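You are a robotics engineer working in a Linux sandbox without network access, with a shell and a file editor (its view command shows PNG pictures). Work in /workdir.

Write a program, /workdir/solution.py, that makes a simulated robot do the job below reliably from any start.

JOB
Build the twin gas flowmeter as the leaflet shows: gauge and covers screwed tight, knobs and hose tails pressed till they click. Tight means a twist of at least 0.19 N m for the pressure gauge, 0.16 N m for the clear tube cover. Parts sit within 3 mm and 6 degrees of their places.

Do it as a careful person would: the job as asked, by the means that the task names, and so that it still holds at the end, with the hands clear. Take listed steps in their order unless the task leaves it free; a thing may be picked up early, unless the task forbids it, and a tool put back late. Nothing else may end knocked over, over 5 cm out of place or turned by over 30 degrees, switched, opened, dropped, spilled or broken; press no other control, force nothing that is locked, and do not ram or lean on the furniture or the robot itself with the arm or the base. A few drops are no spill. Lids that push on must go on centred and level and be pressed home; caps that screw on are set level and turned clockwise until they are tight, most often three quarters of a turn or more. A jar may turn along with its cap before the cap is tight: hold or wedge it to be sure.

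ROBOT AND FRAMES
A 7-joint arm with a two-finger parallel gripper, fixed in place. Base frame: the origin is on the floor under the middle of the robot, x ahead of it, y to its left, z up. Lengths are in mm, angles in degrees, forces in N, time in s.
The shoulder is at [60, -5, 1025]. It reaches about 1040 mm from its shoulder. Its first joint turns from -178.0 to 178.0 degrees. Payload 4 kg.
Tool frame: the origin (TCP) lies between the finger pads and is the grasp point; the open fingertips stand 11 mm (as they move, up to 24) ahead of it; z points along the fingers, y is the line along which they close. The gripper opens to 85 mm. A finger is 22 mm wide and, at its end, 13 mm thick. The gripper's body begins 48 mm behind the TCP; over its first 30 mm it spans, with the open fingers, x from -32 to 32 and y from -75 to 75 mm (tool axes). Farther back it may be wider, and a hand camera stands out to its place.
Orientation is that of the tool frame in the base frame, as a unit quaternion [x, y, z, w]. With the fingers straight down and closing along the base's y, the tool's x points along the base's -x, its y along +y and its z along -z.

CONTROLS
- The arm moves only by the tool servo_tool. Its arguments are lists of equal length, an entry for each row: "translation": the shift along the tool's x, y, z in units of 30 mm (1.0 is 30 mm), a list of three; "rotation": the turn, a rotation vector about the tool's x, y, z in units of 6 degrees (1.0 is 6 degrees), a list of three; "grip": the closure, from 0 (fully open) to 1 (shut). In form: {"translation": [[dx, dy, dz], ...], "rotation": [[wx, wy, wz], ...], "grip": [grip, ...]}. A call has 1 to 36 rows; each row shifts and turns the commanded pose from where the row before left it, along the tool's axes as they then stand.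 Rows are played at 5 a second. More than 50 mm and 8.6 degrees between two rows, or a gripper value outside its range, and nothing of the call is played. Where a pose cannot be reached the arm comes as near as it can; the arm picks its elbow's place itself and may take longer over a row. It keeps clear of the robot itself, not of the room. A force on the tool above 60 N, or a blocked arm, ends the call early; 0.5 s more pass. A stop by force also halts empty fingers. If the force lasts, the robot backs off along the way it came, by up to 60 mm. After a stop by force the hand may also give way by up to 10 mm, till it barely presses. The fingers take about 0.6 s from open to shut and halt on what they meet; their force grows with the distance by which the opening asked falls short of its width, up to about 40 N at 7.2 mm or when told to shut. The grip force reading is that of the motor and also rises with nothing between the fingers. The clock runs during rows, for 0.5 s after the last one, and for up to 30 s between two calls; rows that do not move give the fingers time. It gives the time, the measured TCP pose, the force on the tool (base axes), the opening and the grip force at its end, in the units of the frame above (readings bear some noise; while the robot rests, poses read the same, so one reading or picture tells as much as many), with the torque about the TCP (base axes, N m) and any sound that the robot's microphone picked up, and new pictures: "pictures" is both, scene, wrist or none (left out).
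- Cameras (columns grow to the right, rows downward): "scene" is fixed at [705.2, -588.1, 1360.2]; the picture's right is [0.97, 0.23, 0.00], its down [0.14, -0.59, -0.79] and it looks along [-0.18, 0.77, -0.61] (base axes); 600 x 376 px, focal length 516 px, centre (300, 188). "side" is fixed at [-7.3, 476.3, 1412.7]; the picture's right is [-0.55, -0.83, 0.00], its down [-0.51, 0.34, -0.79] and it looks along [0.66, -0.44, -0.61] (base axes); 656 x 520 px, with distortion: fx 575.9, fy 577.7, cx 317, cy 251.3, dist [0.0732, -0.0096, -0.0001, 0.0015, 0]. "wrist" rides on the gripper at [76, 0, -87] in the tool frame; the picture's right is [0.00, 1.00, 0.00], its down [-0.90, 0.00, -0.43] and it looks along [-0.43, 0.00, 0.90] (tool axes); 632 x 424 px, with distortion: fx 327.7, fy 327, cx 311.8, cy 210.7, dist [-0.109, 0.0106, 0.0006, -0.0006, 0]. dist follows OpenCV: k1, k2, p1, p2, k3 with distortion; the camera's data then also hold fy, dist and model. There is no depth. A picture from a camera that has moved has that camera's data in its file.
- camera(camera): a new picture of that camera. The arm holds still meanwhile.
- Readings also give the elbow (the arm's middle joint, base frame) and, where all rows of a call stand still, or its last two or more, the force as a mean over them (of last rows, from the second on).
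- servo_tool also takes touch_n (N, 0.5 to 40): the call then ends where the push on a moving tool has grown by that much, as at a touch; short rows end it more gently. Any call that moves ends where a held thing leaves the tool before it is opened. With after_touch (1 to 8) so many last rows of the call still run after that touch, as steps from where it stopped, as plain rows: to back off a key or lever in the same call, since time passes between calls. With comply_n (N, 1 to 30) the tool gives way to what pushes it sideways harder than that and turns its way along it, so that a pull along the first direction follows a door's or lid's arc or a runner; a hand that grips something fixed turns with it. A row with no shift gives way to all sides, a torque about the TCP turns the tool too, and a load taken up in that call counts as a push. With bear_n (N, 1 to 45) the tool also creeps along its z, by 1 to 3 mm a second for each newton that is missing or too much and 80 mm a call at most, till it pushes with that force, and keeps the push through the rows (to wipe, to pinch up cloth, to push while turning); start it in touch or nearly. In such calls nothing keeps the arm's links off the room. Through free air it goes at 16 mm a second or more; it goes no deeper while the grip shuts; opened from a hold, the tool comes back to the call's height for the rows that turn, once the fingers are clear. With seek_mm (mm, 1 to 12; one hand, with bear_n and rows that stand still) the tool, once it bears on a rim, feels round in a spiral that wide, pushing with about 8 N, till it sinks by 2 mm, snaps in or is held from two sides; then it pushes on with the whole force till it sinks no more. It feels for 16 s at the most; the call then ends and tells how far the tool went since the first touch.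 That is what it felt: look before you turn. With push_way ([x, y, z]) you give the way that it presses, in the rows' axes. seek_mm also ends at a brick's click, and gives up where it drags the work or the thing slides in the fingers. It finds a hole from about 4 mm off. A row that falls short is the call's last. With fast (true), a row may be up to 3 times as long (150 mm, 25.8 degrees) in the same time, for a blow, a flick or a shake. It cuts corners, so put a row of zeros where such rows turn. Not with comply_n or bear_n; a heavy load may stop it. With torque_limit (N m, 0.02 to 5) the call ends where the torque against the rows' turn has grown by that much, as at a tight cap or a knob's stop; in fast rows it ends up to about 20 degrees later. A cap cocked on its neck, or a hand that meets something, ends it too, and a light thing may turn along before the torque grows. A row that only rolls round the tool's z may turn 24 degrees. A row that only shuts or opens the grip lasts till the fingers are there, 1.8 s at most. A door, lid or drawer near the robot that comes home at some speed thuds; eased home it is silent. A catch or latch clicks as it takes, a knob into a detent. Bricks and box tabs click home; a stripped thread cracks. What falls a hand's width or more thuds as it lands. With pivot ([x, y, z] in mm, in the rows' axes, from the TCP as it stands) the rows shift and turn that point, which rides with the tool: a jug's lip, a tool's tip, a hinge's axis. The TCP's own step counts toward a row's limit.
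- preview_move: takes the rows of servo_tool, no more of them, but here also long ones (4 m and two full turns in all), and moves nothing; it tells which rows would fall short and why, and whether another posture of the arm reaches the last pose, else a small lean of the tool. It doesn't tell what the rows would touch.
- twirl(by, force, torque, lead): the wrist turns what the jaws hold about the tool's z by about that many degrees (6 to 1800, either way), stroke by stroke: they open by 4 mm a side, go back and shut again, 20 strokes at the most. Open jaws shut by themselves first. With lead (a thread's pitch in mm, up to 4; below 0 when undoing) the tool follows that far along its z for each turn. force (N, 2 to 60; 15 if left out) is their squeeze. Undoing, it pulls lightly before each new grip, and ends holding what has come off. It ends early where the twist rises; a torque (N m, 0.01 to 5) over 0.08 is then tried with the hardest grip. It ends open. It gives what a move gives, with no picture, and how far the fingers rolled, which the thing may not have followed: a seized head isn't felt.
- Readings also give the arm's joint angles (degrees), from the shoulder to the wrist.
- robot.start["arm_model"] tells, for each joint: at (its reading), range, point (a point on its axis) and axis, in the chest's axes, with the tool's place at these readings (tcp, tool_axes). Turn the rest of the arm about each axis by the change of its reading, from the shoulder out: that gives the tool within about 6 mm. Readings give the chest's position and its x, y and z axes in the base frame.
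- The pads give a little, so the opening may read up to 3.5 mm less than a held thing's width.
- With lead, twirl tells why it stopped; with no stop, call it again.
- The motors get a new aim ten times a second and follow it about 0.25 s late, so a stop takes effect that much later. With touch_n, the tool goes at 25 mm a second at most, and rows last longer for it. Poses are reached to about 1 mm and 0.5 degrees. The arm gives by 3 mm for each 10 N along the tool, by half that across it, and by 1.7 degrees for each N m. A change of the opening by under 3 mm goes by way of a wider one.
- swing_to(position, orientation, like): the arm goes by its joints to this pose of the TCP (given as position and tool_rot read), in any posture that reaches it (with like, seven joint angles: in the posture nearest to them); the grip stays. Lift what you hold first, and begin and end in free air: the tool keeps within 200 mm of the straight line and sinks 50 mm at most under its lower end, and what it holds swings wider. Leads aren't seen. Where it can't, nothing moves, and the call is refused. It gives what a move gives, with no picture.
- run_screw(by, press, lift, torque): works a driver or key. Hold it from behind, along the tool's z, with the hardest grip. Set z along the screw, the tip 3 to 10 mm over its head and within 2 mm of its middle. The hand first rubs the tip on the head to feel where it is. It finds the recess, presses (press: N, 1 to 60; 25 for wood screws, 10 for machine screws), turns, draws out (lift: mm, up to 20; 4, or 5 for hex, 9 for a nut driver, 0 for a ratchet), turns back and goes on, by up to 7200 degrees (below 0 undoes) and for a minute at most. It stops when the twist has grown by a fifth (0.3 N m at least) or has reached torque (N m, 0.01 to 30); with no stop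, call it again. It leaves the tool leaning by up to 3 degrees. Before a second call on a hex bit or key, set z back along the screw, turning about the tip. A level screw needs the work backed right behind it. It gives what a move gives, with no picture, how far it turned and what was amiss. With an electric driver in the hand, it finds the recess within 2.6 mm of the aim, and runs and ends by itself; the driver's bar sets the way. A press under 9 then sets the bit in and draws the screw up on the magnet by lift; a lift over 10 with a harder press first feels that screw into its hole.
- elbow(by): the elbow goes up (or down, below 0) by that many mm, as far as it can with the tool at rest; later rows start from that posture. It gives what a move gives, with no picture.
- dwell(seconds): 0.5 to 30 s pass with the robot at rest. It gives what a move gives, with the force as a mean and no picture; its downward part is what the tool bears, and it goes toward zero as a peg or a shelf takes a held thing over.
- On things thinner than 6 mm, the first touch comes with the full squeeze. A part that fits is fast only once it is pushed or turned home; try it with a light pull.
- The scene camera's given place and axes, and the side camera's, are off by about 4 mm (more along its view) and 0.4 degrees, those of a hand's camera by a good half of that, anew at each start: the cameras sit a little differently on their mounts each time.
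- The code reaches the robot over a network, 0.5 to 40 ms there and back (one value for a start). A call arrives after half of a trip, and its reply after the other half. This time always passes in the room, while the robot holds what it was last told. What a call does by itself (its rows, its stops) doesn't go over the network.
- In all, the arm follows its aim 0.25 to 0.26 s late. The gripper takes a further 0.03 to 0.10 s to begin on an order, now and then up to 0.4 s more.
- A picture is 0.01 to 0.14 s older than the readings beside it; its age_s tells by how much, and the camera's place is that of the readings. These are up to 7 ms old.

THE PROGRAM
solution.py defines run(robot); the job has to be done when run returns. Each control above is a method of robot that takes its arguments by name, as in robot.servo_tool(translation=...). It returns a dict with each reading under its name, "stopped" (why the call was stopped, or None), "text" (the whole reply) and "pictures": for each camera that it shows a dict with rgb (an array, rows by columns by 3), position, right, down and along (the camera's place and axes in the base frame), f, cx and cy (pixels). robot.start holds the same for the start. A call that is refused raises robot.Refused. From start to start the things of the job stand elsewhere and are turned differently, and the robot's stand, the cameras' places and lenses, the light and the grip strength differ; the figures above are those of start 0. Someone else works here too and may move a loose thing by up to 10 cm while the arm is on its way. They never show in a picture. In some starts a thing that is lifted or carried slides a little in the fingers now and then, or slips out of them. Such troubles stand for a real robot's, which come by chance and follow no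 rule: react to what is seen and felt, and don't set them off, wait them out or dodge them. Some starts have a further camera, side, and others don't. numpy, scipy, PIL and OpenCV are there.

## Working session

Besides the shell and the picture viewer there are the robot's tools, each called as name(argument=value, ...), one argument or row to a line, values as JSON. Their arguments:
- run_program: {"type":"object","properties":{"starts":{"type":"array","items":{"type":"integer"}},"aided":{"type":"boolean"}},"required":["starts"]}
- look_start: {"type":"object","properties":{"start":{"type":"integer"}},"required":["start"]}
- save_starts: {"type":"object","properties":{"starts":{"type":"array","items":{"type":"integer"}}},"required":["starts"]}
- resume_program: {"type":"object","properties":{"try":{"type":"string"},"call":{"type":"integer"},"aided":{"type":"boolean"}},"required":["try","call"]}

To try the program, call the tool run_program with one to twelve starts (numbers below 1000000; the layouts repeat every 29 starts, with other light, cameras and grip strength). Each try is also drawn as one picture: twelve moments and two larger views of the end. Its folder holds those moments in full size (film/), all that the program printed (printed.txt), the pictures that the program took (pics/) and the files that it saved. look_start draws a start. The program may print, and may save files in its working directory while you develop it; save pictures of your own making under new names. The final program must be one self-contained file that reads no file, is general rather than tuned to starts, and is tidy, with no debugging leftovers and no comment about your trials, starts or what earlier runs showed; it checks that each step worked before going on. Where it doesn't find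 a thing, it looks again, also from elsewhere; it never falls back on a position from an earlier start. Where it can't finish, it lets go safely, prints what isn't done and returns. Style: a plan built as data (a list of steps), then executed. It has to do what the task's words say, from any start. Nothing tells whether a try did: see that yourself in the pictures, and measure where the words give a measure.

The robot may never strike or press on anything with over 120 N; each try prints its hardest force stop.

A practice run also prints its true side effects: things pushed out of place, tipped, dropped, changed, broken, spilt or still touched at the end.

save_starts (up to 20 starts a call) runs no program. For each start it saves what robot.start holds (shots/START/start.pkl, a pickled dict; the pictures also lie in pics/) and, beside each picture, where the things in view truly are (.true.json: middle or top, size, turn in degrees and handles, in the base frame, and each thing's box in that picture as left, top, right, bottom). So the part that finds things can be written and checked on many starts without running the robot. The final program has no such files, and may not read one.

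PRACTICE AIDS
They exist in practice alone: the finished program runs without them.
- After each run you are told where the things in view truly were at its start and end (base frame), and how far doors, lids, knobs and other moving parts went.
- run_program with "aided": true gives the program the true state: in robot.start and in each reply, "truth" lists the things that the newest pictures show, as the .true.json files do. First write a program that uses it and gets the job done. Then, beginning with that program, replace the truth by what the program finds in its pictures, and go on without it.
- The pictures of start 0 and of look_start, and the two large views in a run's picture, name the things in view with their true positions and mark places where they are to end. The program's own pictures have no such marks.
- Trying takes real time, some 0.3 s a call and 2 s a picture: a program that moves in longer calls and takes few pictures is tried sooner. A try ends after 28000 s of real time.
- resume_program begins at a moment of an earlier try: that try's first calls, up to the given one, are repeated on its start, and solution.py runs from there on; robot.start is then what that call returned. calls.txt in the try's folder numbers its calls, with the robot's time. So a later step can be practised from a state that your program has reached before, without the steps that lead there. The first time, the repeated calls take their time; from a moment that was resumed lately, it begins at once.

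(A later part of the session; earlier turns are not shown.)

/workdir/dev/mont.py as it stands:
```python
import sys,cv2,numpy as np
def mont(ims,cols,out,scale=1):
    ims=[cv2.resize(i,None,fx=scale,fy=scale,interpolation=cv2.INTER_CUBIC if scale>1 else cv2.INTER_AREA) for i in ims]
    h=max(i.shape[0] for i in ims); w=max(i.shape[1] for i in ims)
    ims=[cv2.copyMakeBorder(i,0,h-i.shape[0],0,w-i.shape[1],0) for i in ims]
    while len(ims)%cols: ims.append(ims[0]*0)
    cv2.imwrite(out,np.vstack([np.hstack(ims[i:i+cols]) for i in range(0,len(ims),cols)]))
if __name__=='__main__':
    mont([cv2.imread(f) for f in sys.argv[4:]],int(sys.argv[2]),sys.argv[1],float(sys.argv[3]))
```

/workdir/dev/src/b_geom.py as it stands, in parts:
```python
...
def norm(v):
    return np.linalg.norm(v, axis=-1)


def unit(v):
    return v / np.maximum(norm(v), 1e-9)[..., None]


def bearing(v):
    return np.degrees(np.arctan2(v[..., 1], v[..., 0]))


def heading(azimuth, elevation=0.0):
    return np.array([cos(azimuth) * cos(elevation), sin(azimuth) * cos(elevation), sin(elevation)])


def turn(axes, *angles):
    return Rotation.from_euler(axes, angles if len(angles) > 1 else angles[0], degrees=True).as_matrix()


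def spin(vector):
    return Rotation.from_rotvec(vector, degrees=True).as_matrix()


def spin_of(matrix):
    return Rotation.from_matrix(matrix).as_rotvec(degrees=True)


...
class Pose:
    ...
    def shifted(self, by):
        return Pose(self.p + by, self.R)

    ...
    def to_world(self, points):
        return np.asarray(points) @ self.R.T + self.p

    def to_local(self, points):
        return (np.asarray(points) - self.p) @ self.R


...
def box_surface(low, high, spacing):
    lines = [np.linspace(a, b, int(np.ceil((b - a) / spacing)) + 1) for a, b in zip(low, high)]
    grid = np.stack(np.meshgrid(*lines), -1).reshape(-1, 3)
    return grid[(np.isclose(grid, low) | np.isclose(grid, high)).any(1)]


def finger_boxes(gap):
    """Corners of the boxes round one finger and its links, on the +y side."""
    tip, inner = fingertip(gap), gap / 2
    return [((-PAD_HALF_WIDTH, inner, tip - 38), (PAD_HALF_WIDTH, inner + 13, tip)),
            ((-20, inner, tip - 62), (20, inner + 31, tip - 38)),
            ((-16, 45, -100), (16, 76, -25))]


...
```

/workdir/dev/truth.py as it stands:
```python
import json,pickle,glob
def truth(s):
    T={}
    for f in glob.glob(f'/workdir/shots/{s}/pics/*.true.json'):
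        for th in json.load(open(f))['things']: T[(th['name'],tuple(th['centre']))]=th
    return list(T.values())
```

View /workdir/v/a.png

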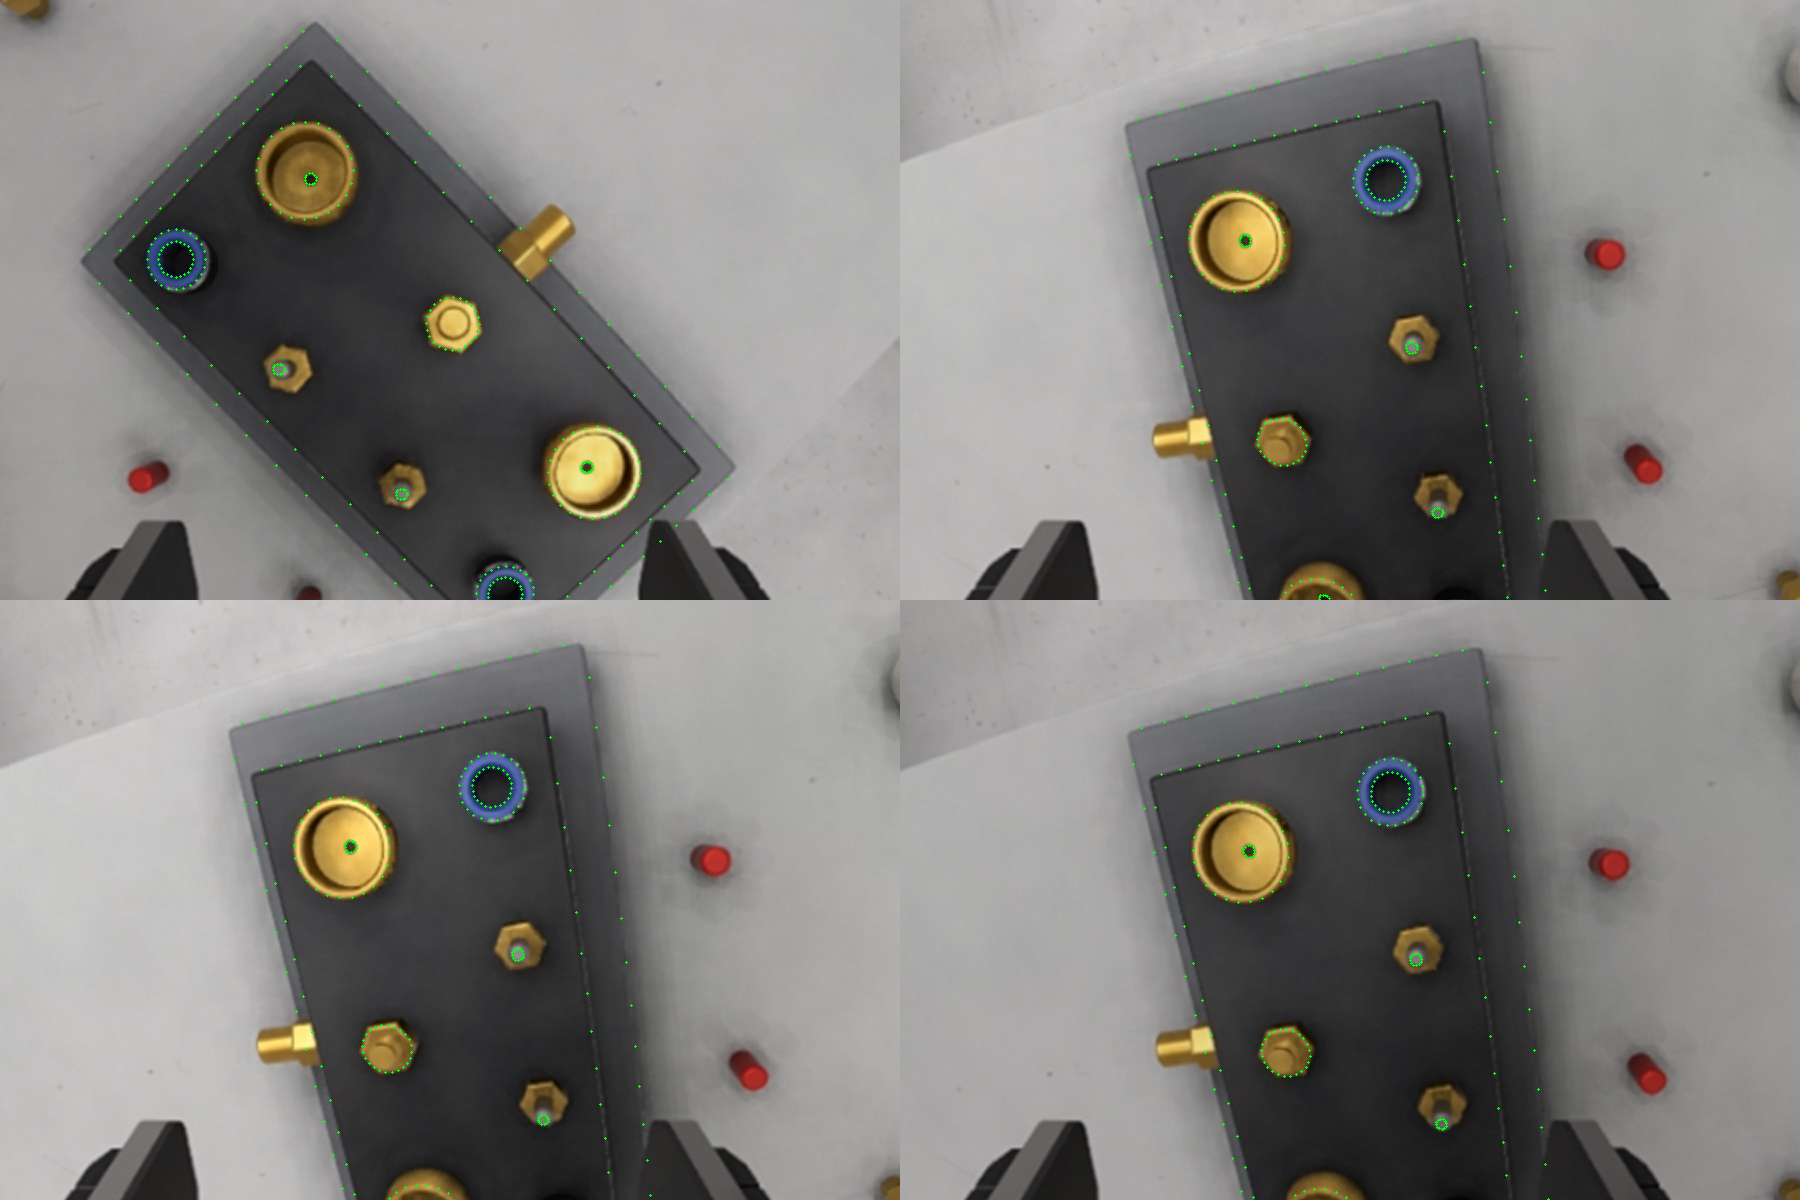

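```bash
cd /workdir/dev && cat > src/c_parts.py <<'E'
# ---------------------------------------------------------------- the kit

TABLE = 740.0
TRAY_HEIGHT = 20.0


@dataclass(frozen=True, eq=False)
class Kind:
    """A round part; heights count from its foot along its axis."""
    name: str
    body: tuple             # cylinders: radius, from, to
    rings: tuple            # further circles that show: radius, height
    colour: str
    mark: float             # height at which that colour shows best
    band: tuple             # the stretch that the pads may hold
    width: float            # gap of the fingers on it
    seat: tuple             # where its foot ends up, in the block's frame (mirrored in x for the twin)
    travel: float           # how far it slides or screws from first contact to its seat
    pad_floor: float        # the pads stay above this height, clear of the seat
    clear: bool = False
    sunk: float = 0.0       # how deep it stands in the tray
    twist: float = 0.0      # torque that counts as tight

    @property
    def height(self):
        return self.body[-1][2]

    @property
    def radius(self):
        return max(r for r, _, _ in self.body)

    @property
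    def count(self):
        return 2 if self.seat[0] else 1


GAUGE = Kind("pressure gauge", ((8, 0, 12), (21, 12, 31)), ((19.3, 32),), "white", 32,
             (12, 30), 42, (0, 18, 47), 6.5, 13, twist=0.19)
KNOB = Kind("valve knob", ((10.6, 0, 18),), (), "green", 15, (0, 18), 22, (25, -27, 45), 11, 3)
TAIL = Kind("hose tail", ((5, 0, 12), (7.8, 12, 22), (4.4, 22, 41)), ((2.4, 41),), "brass", 20,
            (23, 40), 10, (70, -27, 41), 10, 23)
CUP = Kind("seal cup", ((11.4, 0, 19),), ((8.3, 19),), "red", 15, (0, 19), 23, (62, 18, 38.5), 9.5, 10)
TUBE = Kind("scale tube", ((8, 18, 80),), ((8, 73),), "cyan", 50, (45, 80), 16, (62, 18, 43), 14.5, 56,
            clear=True, sunk=16)
FLOAT = Kind("float", ((4.9, 0, 17.8),), (), "red", 12, (0, 18), 10, (62, 18, 63), 60, 7.5)
STOPPER = Kind("stopper", ((5.4, 0, 8), (10.4, 8, 19.6)), (), "white", 19, (8, 19), 21, (62, 18, 115), 8, 9)
COVER = Kind("tube cover", ((19.5, 0, 12), (18, 12, 97), (18.6, 97, 103)), (), "dark", 103,
             (65, 103), 36, (62, 18, 37.5), 7.5, 78, clear=True, twist=0.16)
KINDS = (GAUGE, KNOB, TAIL, CUP, TUBE, FLOAT, STOPPER, COVER)

# The block, in its own frame on the table: slabs (half length, half width, top) and posts (x, y, radius, top).
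BLOCK_SLABS = ((110.2, 60.1, 11.2), (90.0, 44.9, 37.8))
BLOCK_POSTS = ((0, 18, 9, 54), (0, 58, 12, 34)) + tuple(
    (side * x, y, r, top) for side in (1, -1)
    for x, y, r, top in ((62, 18, 15, 48), (70, -27, 9, 51), (25, -27, 8.5, 45), (25, -27, 3, 56)))
# Its circles: x, y, radius, height, and +1 for an outer rim or -1 for a hole.
BLOCK_RINGS = tuple((side * x, y, r, z, way) for side in (1, -1) for x, y, r, z, way in (
    (62, 18, 14.2, 48.7, 1), (62, 18, 1.8, 39, -1), (70, -27, 8.7, 51.1, 1), (70, -27, 5.2, 51.1, -1)))


@dataclass(eq=False)
class Part:
    kind: Kind
    pose: Pose              # origin at the foot, z along the axis
    side: int = 0           # the side of the block on which it is fitted; 0 while it is loose

    @property
    def axis(self):
        return self.pose.R[:, 2]

    @property
    def middle(self):
        return self.at(self.kind.height / 2)

    @property
    def upright(self):
        return self.axis[2] > 0.9

    def at(self, height):
        return self.pose.p + height * self.axis


def frame_along(axis):
    return turn("ZY", bearing(axis), np.degrees(np.arccos(np.clip(axis[2], -1, 1))))


def resting(kind, axis, xy, ground, height):
    """Pose of a part that rests on the ground with its axis at `height` over `xy`."""
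    rise = 0.0 if axis[2] > 0.5 else kind.height if axis[2] < -0.5 else kind.radius
    return Pose(np.array([*(xy - height * axis[:2]), ground + rise]), frame_along(axis))


E
cat > src/d_view.py <<'E'
# ---------------------------------------------------------------- pictures

def ramp(values, low, high):
    return np.clip((values - low) / (high - low), 0, 1)


def blur(image, sigma):
    return cv2.GaussianBlur(image, (0, 0), sigma)


def white_of(images):
    """The colour that plain light grey has under this light."""
    pixels = np.vstack([image[:250:4, ::4].reshape(-1, 3) for image in images]).astype(float) + 1
    level = pixels.mean(1)
    return np.median(pixels[(pixels.max(1) < 1.4 * pixels.min(1)) & (level >= np.median(level))], 0)


@dataclass
class Optics:
    """What is learnt about the hand camera: its white, and its mount's error as a shift and a turn."""
    white: np.ndarray = None
    mount: np.ndarray = field(default_factory=lambda: np.zeros(6))


class View:
    """A picture of the hand camera together with the pose it was taken from."""

    def __init__(self, picture, position, gap, optics):
        self.rgb, self.gap, self.optics = picture["rgb"], gap, optics
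        axes = np.array([picture["right"], picture["down"], picture["along"]]).T
        self.tool = Pose(position, Rotation.from_matrix(axes @ CAMERA_AXES.T).as_matrix())
        self.focal = np.array([picture["f"], picture.get("fy", picture["f"])])
        self.centre = np.array([picture["cx"], picture["cy"]])
        self.distortion = np.array(picture.get("dist", np.zeros(5)), float)

    def camera(self, change=0.0):
        mount = self.optics.mount + change
        return Pose(self.tool.to_world(CAMERA_AT + mount[:3]), self.tool.R @ CAMERA_AXES @ spin(mount[3:]))

    def project(self, points, change=0.0):
        local = self.camera(change).to_local(points)
        x, y = np.moveaxis(local[..., :2] / np.maximum(local[..., 2:], 1.0), -1, 0)
        k1, k2, p1, p2, _ = self.distortion
        r2 = x * x + y * y
        gain = 1 + k1 * r2 + k2 * r2 * r2
        bent = np.stack([x * gain + 2 * p1 * x * y + p2 * (r2 + 2 * x * x),
                         y * gain + 2 * p2 * x * y + p1 * (r2 + 2 * y * y)], -1)
        return np.clip(bent, -20, 20) * self.focal + self.centre

    def rays(self, pixels):
        flat = cv2.undistortPoints(((pixels - self.centre) / self.focal)[:, None], np.eye(3), self.distortion)
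        return unit(np.c_[flat[:, 0], np.ones(len(flat))] @ self.camera().R.T)

    def scale_at(self, point):
        """Millimetres to a pixel."""
        return norm(point - self.camera().p) / self.focal[0]

    def pick(self, image, pixels):
        index = np.rint(pixels).astype(int)
        return image[index[..., 1].clip(0, image.shape[0] - 1), index[..., 0].clip(0, image.shape[1] - 1)]

    def shows(self, points):
        return self.pick(self.open_sight, self.project(points)) > 0

    @cached_property
    def open_sight(self):
        """Mask of the picture without its border and the fingers."""
        mask = np.zeros(self.rgb.shape[:2], np.uint8)
        mask[4:-4, 4:-4] = 1
        for box, side in product(finger_boxes(self.gap + 1), (1, -1)):
            points = self.tool.to_world(box_surface(*box, 10) * [1, side, 1])
            pixels = self.project(points[self.camera().to_local(points)[:, 2] > 25])
            cv2.fillConvexPoly(mask, cv2.convexHull(np.rint(pixels).astype(np.int32)), 0)
        return mask

    @cached_property
    def tones(self):
        """The three channels on a log scale, with plain light grey at about 0."""
        return np.log(self.rgb / self.optics.white + 0.08).astype(np.float32)

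    @cached_property
    def edges(self):
        """Direction of the edge at each pixel as a doubled angle; its length is 1 at a clear edge."""
        smooth = blur(self.tones, 0.9)
        slope = (cv2.Sobel(smooth, -1, 1, 0) + 1j * cv2.Sobel(smooth, -1, 0, 1)) / 8
        return ((slope ** 2).mean(2) / ((abs(slope) ** 2).mean(2) + 0.022 ** 2)).astype(np.complex64)

    @cached_property
    def colours(self):
        """How much each pixel looks like each of the kit's colours, from 0 to 1."""
        tones = blur(self.tones, 0.8)
        level, red, blue = tones.mean(2), tones[..., 0] - tones[..., 1], tones[..., 2] - tones[..., 1]
        grey, cyan = ramp(np.hypot(red, blue), 0.22, 0.12), blue - red
        bright = blur(level, 2)
        maps = {"red": ramp(red, 0.3, 0.55),
                "green": ramp(-red, 0.15, 0.35) * ramp(-blue, 0.0, 0.2),
                "blue": ramp(blue, 0.15, 0.35),
                "brass": ramp(-blue, 0.25, 0.6) * ramp(red, 0.5, 0.35) * ramp(red, 0.0, 0.1),
                "wood": ramp(-blue, 0.1, 0.2) * ramp(red, 0.4, 0.3) * ramp(red, 0.03, 0.08),
                "white": grey * ramp(bright - blur(level, 9), 0.02, 0.14) * ramp(bright, -0.3, -0.1)}
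        maps["dark"] = grey * ramp(level, -0.3, -0.5)
        maps["cyan"] = ramp(cyan, -0.15, 0.0) * ramp(cyan - blur(cyan, 12), 0.03, 0.25) * ramp(level, -0.9, -0.6)
        return {name: np.uint8(255 * image) for name, image in maps.items()}


def colour_at(views, colour, points):
    """How much the points show a colour, as a mean over the views that have them in sight."""
    total, seen = 0.0, 0.0
    for view in views:
        pixels = view.project(points)
        shown = view.pick(view.open_sight, pixels)
        total, seen = total + shown * (view.pick(view.colours[colour], pixels) / 255), seen + shown
    return total / np.maximum(seen, min(len(views), 1.5))


# ---------------------------------------------------------------- outlines and their fit to pictures

def circle(radius, centre, spacing=2.0):
    """Points of a level circle and their outward directions."""
    outward = heading(np.linspace(0, 360, max(12, int(2 * np.pi * radius / spacing)), endpoint=False)[:, None])
    outward = np.c_[outward[0], outward[1], np.zeros(len(outward[0]))]
    return centre + radius * outward, outward


def rectangle(half_x, half_y, z):
    """Points of a level rectangle and their outward directions."""
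    points, outward = [], []
    for way in np.array([(1, 0, 0), (0, 1, 0), (-1, 0, 0), (0, -1, 0)], float):
        points.append((way + np.linspace(-0.9, 0.9, 14)[:, None] * np.cross(UP, way)) * [half_x, half_y, 0] + z * UP)
        outward.append(np.tile(way, (14, 1)))
    return np.vstack(points), np.vstack(outward)


def far_rims(rims, eye):
    """Of rims with their outward directions, the stretches that stand out against what is behind them."""
    points, outward = map(np.vstack, zip(*rims))
    far = (unit(eye - points) * outward).sum(1) < 0.05
    return points[far], np.cross(UP, outward[far])


def block_outline(eye):
    rims = [rectangle(*slab) for slab in BLOCK_SLABS]
    for x, y, radius, z, way in BLOCK_RINGS:
        points, outward = circle(radius, np.array([x, y, z]), 2.5)
        if radius > 2 or unit(eye - points[0])[2] > 0.8:
            rims.append((points, outward * (way > 0) + outward * (way < 0) * 0.04))
    return far_rims(rims, eye)


def hidden_by(cylinder, points, eye):
    """Which points an upright cylinder about the origin hides from the eye."""
    radius, low, high = cylinder
    ray = eye - points
    a, b = (ray[:, :2] ** 2).sum(1) + 1e-9, (ray[:, :2] * points[:, :2]).sum(1)
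    root = np.sqrt(np.maximum(b * b - a * ((points[:, :2] ** 2).sum(1) - (radius - 0.3) ** 2), 0))
    ends = (np.array([[low + 0.3], [high - 0.3]]) - points[:, 2]) / np.where(ray[:, 2] == 0, 1e-9, ray[:, 2])
    return np.max([(-b - root) / a, ends.min(0), 0 * a], 0) < np.minimum((-b + root) / a, ends.max(0))


@lru_cache(None)
def rims_of(kind):
    rings = [(r, z) for r, low, high in kind.body for z in (low, high)
             if not any(wider > r and z in (a, b) for wider, a, b in kind.body)]
    points, outward = map(np.vstack, zip(*(circle(r, z * UP) for r, z in rings + list(kind.rings))))
    return points, np.cross(UP, outward)


def part_outline(kind, lowest=-1.0):
    """A function that gives a part's visible edges (points and directions) for an eye in its frame."""
    def outline(eye):
        points, tangents = ([item] for item in rims_of(kind))
        for (radius, low, high), side in product(kind.body, (1, -1)):
            if norm(eye[:2]) > 1.5 * radius:
                graze = bearing(eye) + side * np.degrees(np.arccos(radius / norm(eye[:2])))
                spacing = 2.0 * (1 + kind.clear) / norm(unit(eye)[:2])
                heights = np.arange(low + 1, high, spacing)[:, None]
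                points.append(radius * heading(graze) + heights * UP)
                tangents.append(UP + 0 * heights)
        points, tangents = np.vstack(points), np.vstack(tangents)
        shown = points[:, 2] > lowest
        for cylinder in kind.body:
            if not kind.clear or cylinder[2] - cylinder[1] < 20:
                shown &= ~hidden_by(cylinder, points, eye)
        return points[shown], tangents[shown]
    return outline


def traced(view, outline, pose):
    """An outline's points that are in sight, their pixels, and their normals in the picture."""
    points, tangents = outline(pose.to_local(view.camera().p))
    pixels = view.project(pose.to_world(points))
    along = unit(view.project(pose.to_world(points + 0.1 * unit(tangents))) - pixels)
    shown = view.pick(view.open_sight, pixels) > 0
    return points[shown], pixels[shown], along[shown, ::-1] * [1, -1]


def agreement(views, outline, pose, shifts=np.zeros((1, 3))):
    """How well the pictures' edges agree with an outline (up to 1), for each shift of its pose."""
    total, count = np.zeros(len(shifts)), 0
    for view in views:
        points, pixels, normals = traced(view, outline, pose)
        if len(points):
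            middle = pose.to_world(points.mean(0))
            moved = pixels + (view.project(middle + shifts) - view.project(middle))[:, None]
            total += (view.pick(view.edges, moved) * (normals @ [1, -1j]) ** 2).real.sum(1)
            count += len(points)
    return total / max(count, 20)


def nearest_edges(view, outline, pose, window):
    """For each point of an outline, the strongest edge across it within a window of pixels."""
    points, pixels, normals = traced(view, outline, pose)
    steps = np.arange(-window - 2, window + 2.1, 0.25)
    probes = pixels[:, None] + steps[:, None] * normals[:, None]
    profiles = np.stack([ndimage.map_coordinates(view.tones[..., c], [probes[..., 1], probes[..., 0]], order=1)
                         for c in range(3)], -1)
    strength = norm(ndimage.gaussian_filter1d(np.exp(profiles / 2), 2.5, axis=1, order=1)) * 8
    before, here, after = strength[:, 7:-9], strength[:, 8:-8], strength[:, 9:-7]
    peaks = np.where((here >= before) & (here > after), here / (1 + (steps[8:-8] / window) ** 2), 0)
    best = np.arange(len(points)), peaks.argmax(1)
    bend = np.minimum(before[best] - 2 * here[best] + after[best], -1e-9)
    offset = steps[8:-8][best[1]] + 0.125 * (before[best] - after[best]) / bend
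    found = peaks[best] > 0.025
    return (points[found], (pixels + offset[:, None] * normals)[found], normals[found],
            ramp(here[best][found], 0.0, 0.15))


def adjust(views, outline, pose, freedom, pivot=None, axes=np.eye(3), windows=(2.5, 1.5, 1.5)):
    """Moves a pose until its outline lies on the pictures' edges.

    `freedom` says how far it may be off along and about `axes`. With six more numbers the camera's
    mount is corrected as well.
    """
    pivot = pose.p if pivot is None else pivot
    freedom = np.r_[freedom, np.zeros(12 - len(freedom))]

    def placed(x):
        about = spin(axes @ x[3:6])
        return Pose(pivot + about @ (pose.p - pivot) + axes @ x[:3], about @ pose.R)

    def misfit(x):
        return np.concatenate([((view.project(placed(x).to_world(points), x[6:]) - pixels) * normals).sum(1)
                               for view, (points, pixels, normals, _) in zip(views, marks)])

    x, free, mount = np.zeros(12), np.flatnonzero(freedom), views[0].optics.mount.copy()
    for window in windows:
        views[0].optics.mount = mount + x[6:]
        marks = [nearest_edges(view, outline, placed(x), window) for view in views]
        views[0].optics.mount = mount
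        trust = np.concatenate([mark[3] for mark in marks])
        slopes = np.stack([(misfit(x + 0.01 * np.eye(12)[i]) - misfit(x)) * 100 for i in free], 1)
        for _ in range(5):
            off = misfit(x)
            weighted = slopes.T * trust / (1 + (off * 3 / window) ** 2)
            x[free] -= np.linalg.solve(weighted @ slopes + np.diag(freedom[free] ** -2.0),
                                       weighted @ off + x[free] / freedom[free] ** 2)
    views[0].optics.mount = mount + x[6:]
    return placed(x)


E
sed -i 's/^    outward = heading(np.linspace(0, 360, max(12, int(2 \* np.pi \* radius \/ spacing)), endpoint=False)\[:, None\])$/    angles = np.linspace(0, 360, max(12, int(2 * np.pi * radius \/ spacing)), endpoint=False)/; s/^    outward = np.c_\[outward\[0\], outward\[1\], np.zeros(len(outward\[0\]))\]$/    outward = np.c_[cos(angles), sin(angles), 0 * angles]/' src/d_view.py
sed -i 's/rims.append((points, outward \* (way > 0) + outward \* (way < 0) \* 0.04))/rims.append((points, outward if way > 0 else outward \/ 100))/' src/d_view.py
cat > src/e_bench.py <<'E'
# ---------------------------------------------------------------- finding things

GRID = np.stack(np.meshgrid(np.arange(100.0, 1100, 3), np.arange(-300.0, 760, 3), indexing="ij"), -1)


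def lifted(xy, z):
    return np.concatenate([xy, np.broadcast_to(z, xy.shape[:-1])[..., None]], -1)


def peaks_of(values, least, most):
    """Grid places of the highest separate peaks."""
    values = ndimage.gaussian_filter(values, 1.0)
    top = (values == ndimage.maximum_filter(values, 5)) & (values > least)
    return GRID[top][np.argsort(-values[top])[:most]]


def square_of(reach, step):
    line = np.arange(-np.ceil(reach / step), np.ceil(reach / step) + 0.5) * step
    return np.array([(x, y, 0.0) for x in line for y in line])


def best_match(views, outline, poses, reach):
    """The pose, among these and their level shifts, whose outline agrees best with the pictures."""
    shifts = square_of(reach, 1.2 * min(view.scale_at(poses[0].p) for view in views))
    scores = np.array([agreement(views, outline, pose, shifts) for pose in poses])
    which, shift = np.unravel_index(scores.argmax(), scores.shape)
    return poses[which].shifted(shifts[shift]), scores.max()


def find_block(views):
    """The block's pose from its two blue ports and its outline, or None."""
    x, y, _, z, _ = BLOCK_RINGS[2]
    ports = peaks_of(ndimage.gaussian_filter(colour_at(views, "blue", lifted(GRID, TABLE + z)), 2), 0.05, 12)
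    guesses = [Pose(lifted((a + b) / 2, TABLE) - y * heading(bearing(a - b) + 90 + off), turn("z", bearing(a - b) + off))
               for a, b in combinations(ports, 2) if abs(norm(a - b) - 2 * x) < 10
               for off in (-2, 0, 2, 178, 180, 182)]
    if not guesses:
        return None
    pose, _ = best_match(views, block_outline, guesses, 6)
    pose = adjust(views, block_outline, pose, (5, 5, 0, 0, 0, 3))
    return pose if agreement(views, block_outline, pose)[0] > 0.45 else None


def find_tray(views):
    """The tray's pose and half sizes, or None."""
    wood = colour_at(views, "wood", lifted(GRID, TABLE + TRAY_HEIGHT)) > 0.6
    labels, count = ndimage.label(ndimage.binary_opening(wood, iterations=3))
    if not count:
        return None
    cells = GRID[labels == np.bincount(labels[labels > 0]).argmax()]
    centre, size, angle = cv2.minAreaRect(cells.astype(np.float32))
    return Pose(lifted(np.array(centre), TABLE), turn("z", angle)), np.array(size) / 2 + 1.5


def triangulate(views):
    """Points in space from features that two views share."""
    sift, matcher = cv2.SIFT_create(1500), cv2.BFMatcher()
    features = []
    for view in views:
        spots, codes = sift.detectAndCompute(cv2.cvtColor(view.rgb, cv2.COLOR_RGB2GRAY), view.open_sight)
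        if len(spots) > 10:
            features.append((view.camera().p, view.rays(np.array([spot.pt for spot in spots])), codes))
    cloud = [np.zeros((0, 3))]
    for (eye_a, rays_a, codes_a), (eye_b, rays_b, codes_b) in combinations(features, 2):
        pairs = [(m.queryIdx, m.trainIdx) for m, n in matcher.knnMatch(codes_a, codes_b, 2)
                 if m.distance < 0.8 * n.distance]
        if pairs:
            a, b = rays_a[[i for i, _ in pairs]], rays_b[[j for _, j in pairs]]
            across = np.cross(a, b)
            size = np.maximum((across ** 2).sum(1), 1e-6)
            depth = (np.cross(eye_b - eye_a, b) * across).sum(1) / size
            sound = (abs(unit(across) @ (eye_b - eye_a)) < 4) & (size > 0.03) & (depth > 100)
            cloud.append((eye_a + depth[:, None] * a)[sound])
    return np.vstack(cloud)


def find_leaflet(views):
    """The leaning card as a pose (x along its foot, z out of its face) and its half width, or None."""
    cloud = triangulate(views)
    cloud = cloud[(cloud[:, 2] > TABLE + 5) & (cloud[:, 2] < TABLE + 400)]
    high = cloud[cloud[:, 2] > TABLE + 60]
    if len(high) < 15:
        return None
    trios = high[np.random.default_rng(0).integers(len(high), size=(500, 3))]
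    normals = unit(np.cross(trios[:, 1] - trios[:, 0], trios[:, 2] - trios[:, 0]))
    near = (abs(((cloud[:, None] - trios[:, 0]) * normals).sum(2)) < 4) & (abs(abs(normals[:, 2]) - 0.5) < 0.35)
    face = cloud[near[:, near.sum(0).argmax()]]
    if len(face) < 15:
        return None
    normal = np.linalg.svd(face - face.mean(0), full_matrices=False)[2][2]
    normal = normal * np.sign(normal[2])
    along = unit(np.cross(UP, normal))
    left, right = np.percentile((face - face.mean(0)) @ along, (0.5, 99.5))
    return (Pose(face.mean(0) + along * (left + right) / 2, np.array([along, np.cross(normal, along), normal]).T),
            (right - left) / 2 + 35)


def settle(views, part, lowest=-1.0):
    """Refines a resting part's pose; gives the part and how well it agrees with the pictures."""
    outline = part_outline(part.kind, lowest)
    if abs(part.axis[2]) > 0.9:
        pose = adjust(views, outline, part.pose, (5, 5, 0, 0, 0, 0))
    else:
        pose = adjust(views, outline, part.pose, (5, 5, 0.3, 0, 1.5, 10), part.middle, turn("z", bearing(part.axis)))
    return Part(part.kind, pose), agreement(views, outline, pose)[0]


E
cat > lib.py <<'E'
import glob,pickle,sys,time
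sys.path.insert(0,'/workdir/dev')
for f in sorted(glob.glob('/workdir/dev/src/*.py')): exec(compile(open(f).read(),f,'exec'))
from mont import mont
np.set_printoptions(suppress=True,linewidth=200,precision=2)
NAMES={'rubber seal cup':CUP,'scale tube':TUBE,'red float':FLOAT,'white tube stopper':STOPPER,'pressure gauge':GAUGE,'clear tube cover':COVER,'green valve knob':KNOB,'brass hose tail':TAIL}
def load(run,names=None,optics=None):
    L=pickle.load(open(f'/workdir/runs/{run}/log.pkl','rb'))
    if names: L=[d for d in L if d['name'].startswith(names)]
    o=optics or Optics(white_of([d['rgb'] for d in L[:10]]))
    V=[View(d,d['p'],d.get('gap') or 85,o) for d in L]
    for v,d in zip(V,L): v.d=d
    return V
def draw(v,items,k=2,mask=True,crop=None):
    im=v.rgb[...,::-1].copy()
    if mask: im[cv2.morphologyEx(v.open_sight,cv2.MORPH_GRADIENT,np.ones((2,2),np.uint8))>0]=(255,0,255)
    im=cv2.resize(im,None,fx=k,fy=k,interpolation=cv2.INTER_CUBIC)
    for outline,pose in items:
        for u in traced(v,outline,pose)[1]: cv2.circle(im,tuple(((u+.5)*k-.5).round().astype(int).tolist()),1,(0,255,0),-1)
    if crop is not None:
        c,h=crop; u=(v.project(c)*k).round().astype(int).clip(0,[632*k,424*k]); h=int(h*k); im=cv2.copyMakeBorder(im,h,h,h,h,0)[u[1]:u[1]+2*h,u[0]:u[0]+2*h]
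    return im
def true_block(T):
    b=[t for t in T if t['name']=='gas block'][0]; R=turn('z',b['yaw']); return Pose(np.array([*b['centre'][:2],TABLE])-4.5*R[:,1],R)
E
cat > /tmp/t1.py <<'E'
import sys; sys.path.insert(0,'/workdir/dev')
from lib import *
from truth import truth
for s in (4,5,7,16,18,25):
    V=load(f'011_start{s}'); T=truth(s); t=time.time()
    B=find_block(V); tb=true_block(T); print(s,'block',B.p-tb.p,spin_of(tb.R.T@B.R),agreement(V,block_outline,B),round(time.time()-t,1))
    P,h=find_tray(V); print('  tray',P.p,bearing(P.R[:,0]),h,round(time.time()-t,1))
    P,h=find_leaflet(V); print('  leaf',P.p,P.R[:,2],bearing(P.R[:,2]),h,round(time.time()-t,1))
for r in ('005_start0','006_start0'):
    V=load(r,'block'); B=Pose(np.array([673.5,-42,740.]),turn('z',-136.5))
    B=adjust(V,block_outline,B,(5,5,0,0,0,3,2,2,2,.4,.4,.4),windows=(5,4,3,2,1.5,1.5)); print(B.p,bearing(B.R[:,0]),V[0].optics.mount,[agreement([v],block_outline,B)[0].round(2) for v in V])
mont([draw(v,[(block_outline,B)],1.5) for v in V[:4]],2,'/workdir/v/a.png')
E
python /tmp/t1.py
```

```text
4 block [0.1  2.51 0.  ] [ 0.    0.   -0.09] [0.77] 4.4
  tray [469.75 360.75 740.  ] 45.00000000000001 [129.84 135.14] 4.8
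  leaf [790.17 443.79 830.07] [-0.62 -0.62  0.49] -134.98224788058124 223.53087430329907 8.3
5 block [-5.27 -0.92  0.  ] [0.   0.   0.26] [0.53] 1.4
  tray [502.75 249.75 740.  ] 45.00000000000001 [129.84 135.14] 1.6
  leaf [734.69 313.55 820.13] [-0.5  -0.73  0.46] -124.3203159505711 297.83201335675244 4.0
7 block [0.22 2.62 0.  ] [0.   0.   0.54] [0.66] 1.4
  tray [503.5 396.  740. ] 45.00000000000001 [129.84 136.2 ] 1.6
  leaf [801.39 475.7  812.59] [-0.63 -0.6   0.5 ] -136.11545175260673 235.5520628447631 4.3
16 block [4.1  2.19 0.  ] [ 0.    0.   -0.06] [0.63] 1.7
  tray [504.43 245.69 740.  ] 47.67543029785157 [130.13 136.11] 1.8
  leaf [816.91 341.34 849.11] [-0.54 -0.71  0.45] -126.92078156282524 228.55226169959212 5.0
18 block [3.33 3.53 0.  ] [ 0.    0.   -0.47] [0.59] 1.3
  tray [574. 327. 740.] 45.00000000000001 [128.78 135.14] 1.5
  leaf [853.4  388.7  812.28] [-0.68 -0.51  0.52] -143.10438004732697 238.4766107703423 2.6
25 block [ 2.84 -1.09  0.  ] [ 0.    0.   -1.07] [0.62] 1.3
  tray [573.02 247.27 740.  ] 41.76029968261719 [131.17 137.53] 1.5
  leaf [880.31 331.36 820.16] [-0.66 -0.56  0.5 ] -139.35106447936133 221.86338939392112 2.8
[672.86 -43.02 740.  ] -136.02348077092935 [ 0.41  0.8  -0.28 -0.32  0.18 -0.12] [np.float64(0.95), np.float64(0.96), np.float64(0.94), np.float64(0.95), np.float64(0.9), np.float64(0.89), np.float64(0.89), np.float64(0.89), np.float64(0.91), np.float64(0.88), np.float64(0.94), np.float64(0.92)]
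[672.92 -43.05 740.  ] -136.136250060191 [ 0.21  0.93 -0.4  -0.26  0.14  0.01] [np.float64(0.94), np.float64(0.96), np.float64(0.95), np.float64(0.95), np.float64(0.96), np.float64(0.94), np.float64(0.88), np.float64(0.88), np.float64(0.76), np.float64(0.93), np.float64(0.87), np.float64(0.94), np.float64(0.93)]
```

```bash
cd /workdir && grep -n -A32 "stroke 7" runs/010_start0/printed.txt | cut -c1-260 | head -50; tail -5 runs/010_start0/calls.txt | cut -c1-300
```

```text
46:stroke 7 [685.1, -56.3, 825.4] F [-1.9, 0.2, 3.4] T [0.0, 0.07, 0.02] gap 41.8 39.3 q7 -93.5 []
47-    [8.6, 56.8, 32.6, 61.9, -29.2, 68.5, -93.5]
48-go [685.1 -56.3 825.4] err [ 0.  -0.1 -1.8] [0. 0. 0.] F [0.0, -0.3, 0.1] [-0.02, 0.01, 0.0] gap 52.9 0.1 t 159.8 ['mean force: [-0.21, 0.01, 0.38]']
49-go [685.4 -56.  825.1] err [ 0.52 -0.23  0.24] [0.1  0.06 0.  ] F [-0.1, -0.3, -0.2] [0.0, 0.0, -0.01] gap 52.9 0.0 t 166.1 []
50-go [685.4 -56.  825.1] err [0.12 0.07 0.34] [ 0.2   0.11 -0.41] F [-1.9, 2.8, 0.4] [-0.01, -0.06, 0.01] gap 41.5 39.6 t 167.4 ['mean force: [-0.57, 1.27, 0.48]']
51-stroke 8 [685.5, -56.0, 825.3] F [-0.7, 1.0, 0.2] T [0.02, 0.03, -0.21] gap 41.5 39.6 q7 45.6 ['stopped in row 4: the torque grew by the amount asked; the commanded pose is now the measured one']
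52-    [-7.0, 54.9, -3.9, 60.2, 3.5, 65.1, 45.6]
53-   truth {'name': 'pressure gauge', 'centre': [685.0, -56.0, 803.0], 'size': [42.0, 42.0, 32.0], 'yaw': 3.0, 'tilt': 0, 'foot_top_z': [787.0, 819.0]}
54-more 40.6 [685.5, -56.0, 825.3] F [0.3, 0.3, 0.7] T [-0.01, 0.03, 0.24] gap 41.5 38.8 q7 44.1 ['mean force: [0.08, 0.27, 0.12]']
55-more 37.3 [685.5, -56.0, 825.3] F [-0.8, 0.0, -0.3] T [-0.01, -0.01, 0.3] gap 41.5 39.3 q7 41.2 ['mean force: [0.02, -0.16, 0.04]']
56-more 34.4 [685.5, -56.0, 825.3] F [0.4, -0.3, 0.5] T [0.0, 0.02, 0.33] gap 41.5 39.5 q7 38.7 ['mean force: [0.24, 0.22, -0.06]']
57-more 31.6 [685.5, -56.0, 825.3] F [-0.8, -0.2, 0.6] T [0.01, 0.02, 0.35] gap 41.5 39.6 q7 36.1 ['mean force: [0.11, -0.36, -0.03]']
58-more 28.5 [685.5, -56.0, 825.3] F [0.2, -0.6, -0.5] T [-0.04, -0.01, 0.28] gap 41.5 39.8 q7 33.4 ['mean force: [0.31, -0.42, 0.01]']
59-more 25.5 [685.6, -56.0, 825.3] F [0.6, 0.0, -0.5] T [0.0, 0.01, 0.36] gap 41.5 39.0 q7 30.8 ['mean force: [0.43, -0.33, 0.09]']
60-more 22.8 [685.8, -55.9, 825.3] F [0.5, -0.5, 0.0] T [0.0, 0.0, 0.56] gap 41.2 38.3 q7 28.4 ['mean force: [0.44, -0.6, 0.33]']
61-more 20.4 [685.7, -56.0, 825.3] F [0.4, -1.1, -0.2] T [-0.01, 0.01, 0.82] gap 41.2 38.5 q7 26.2 ['mean force: [0.07, -0.26, 0.1]']
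62-more 17.6 [685.9, -56.0, 825.2] F [0.0, 0.4, -0.5] T [-0.08, -0.01, 0.95] gap 41.6 39.8 q7 23.8 ['mean force: [0.61, -0.46, -0.19]']
63-more 14.0 [686.0, -56.0, 825.2] F [-0.1, -0.5, 0.7] T [-0.03, 0.0, 0.64] gap 42.1 39.9 q7 20.6 ['mean force: [0.48, -0.4, -0.02]']
64-more 11.0 [686.0, -56.0, 825.2] F [-0.2, -0.3, 0.7] T [0.02, -0.01, 0.62] gap 42.1 39.9 q7 18.0 ['mean force: [0.04, -0.46, 0.29]']
65-more 7.7 [685.3, -56.3, 825.2] F [-0.3, -0.7, 0.5] T [-0.03, 0.04, 0.51] gap 42.1 40.2 q7 15.1 ['mean force: [-0.14, -0.69, -0.01]']
66-more 4.4 [685.6, -56.2, 825.2] F [-0.6, -0.2, -0.4] T [-0.04, 0.02, 0.28] gap 41.8 39.8 q7 12.1 ['mean force: [0.5, 0.08, 0.11]']
67-more 1.8 [685.6, -56.3, 825.2] F [0.1, -0.4, 0.5] T [0.0, -0.03, 0.42] gap 41.3 38.4 q7 9.8 ['mean force: [0.16, -0.04, 0.18]']
68-more -0.7 [685.7, -56.3, 825.2] F [0.3, -1.4, -0.2] T [0.02, -0.02, 0.65] gap 41.3 38.1 q7 7.7 ['mean force: [0.31, -0.66, 0.13]']
69-more -3.6 [685.6, -56.3, 825.2] F [0.5, -2.5, -0.2] T [-0.01, -0.04, 0.87] gap 41.7 38.1 q7 5.2 ['mean force: [0.75, -2.27, 0.12]']
70-   truth {'name': 'pressure gauge', 'centre': [685.0, -56.0, 803.0], 'size': [42.0, 42.0, 32.0], 'yaw': -11.0, 'tilt': 0, 'foot_top_z': [787.0, 819.0]}
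71-shove [685.7, -56.3, 825.2] F [-3.8, -1.6, 0.4] T [0.04, 0.01, 0.79] gap 41.7 38.8 q7 5.1 ['mean force: [-3.67, -1.9, 1.28]']
72-shove [686.1, -56.2, 825.3] F [-10.1, -1.3, 3.8] T [0.05, 0.1, 0.69] gap 41.7 39.1 q7 4.9 ['mean force: [-9.37, -1.52, 3.12]']
73-shove [686.4, -56.2, 825.2] F [-15.6, -1.0, 5.9] T [0.02, 0.23, 0.55] gap 41.7 38.8 q7 4.6 ['mean force: [-15.99, -0.4, 5.4]']
74-shove [686.6, -56.2, 825.2] F [-19.4, 0.8, 7.6] T [0.01, 0.36, 0.49] gap 41.7 39.1 q7 4.3 ['mean force: [-19.96, 0.72, 6.83]']
75-shove [686.8, -56.4, 824.9] F [-25.8, 0.8, 8.5] T [0.02, 0.48, 0.3] gap 41.7 39.5 q7 4.0 ['mean force: [-26.67, 1.46, 8.27]']
76-   truth {'name': 'pressure gauge', 'centre': [685.0, -56.0, 803.0], 'size': [42.0, 42.0, 32.0], 'yaw': -11.0, 'tilt': 0, 'foot_top_z': [787.0, 819.0]}
77-   truth {'name': 'gas block', 'centre': [676.0, -46.0, 768.0], 'size': [220.0, 129.0, 56.0], 'yaw': -136.0, 'tilt': 0, 'foot_top_z': [740.0, 796.0]}
78-go [686.8 -56.4 824.9] err [0.1 0.  0.2] [ 0.12  0.11 -0.  ] F [-1.0, 0.0, -0.8] [0.06, -0.03, -0.01] gap 70.5 0.1 t 199.5 ['mean force: [-0.1, -0.3, 0.05]']
112 195.8 s servo_tool
113 197.1 s servo_tool
114 197.1 s camera
115 199.5 s servo_tool
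116 200.8 s servo_tool
```

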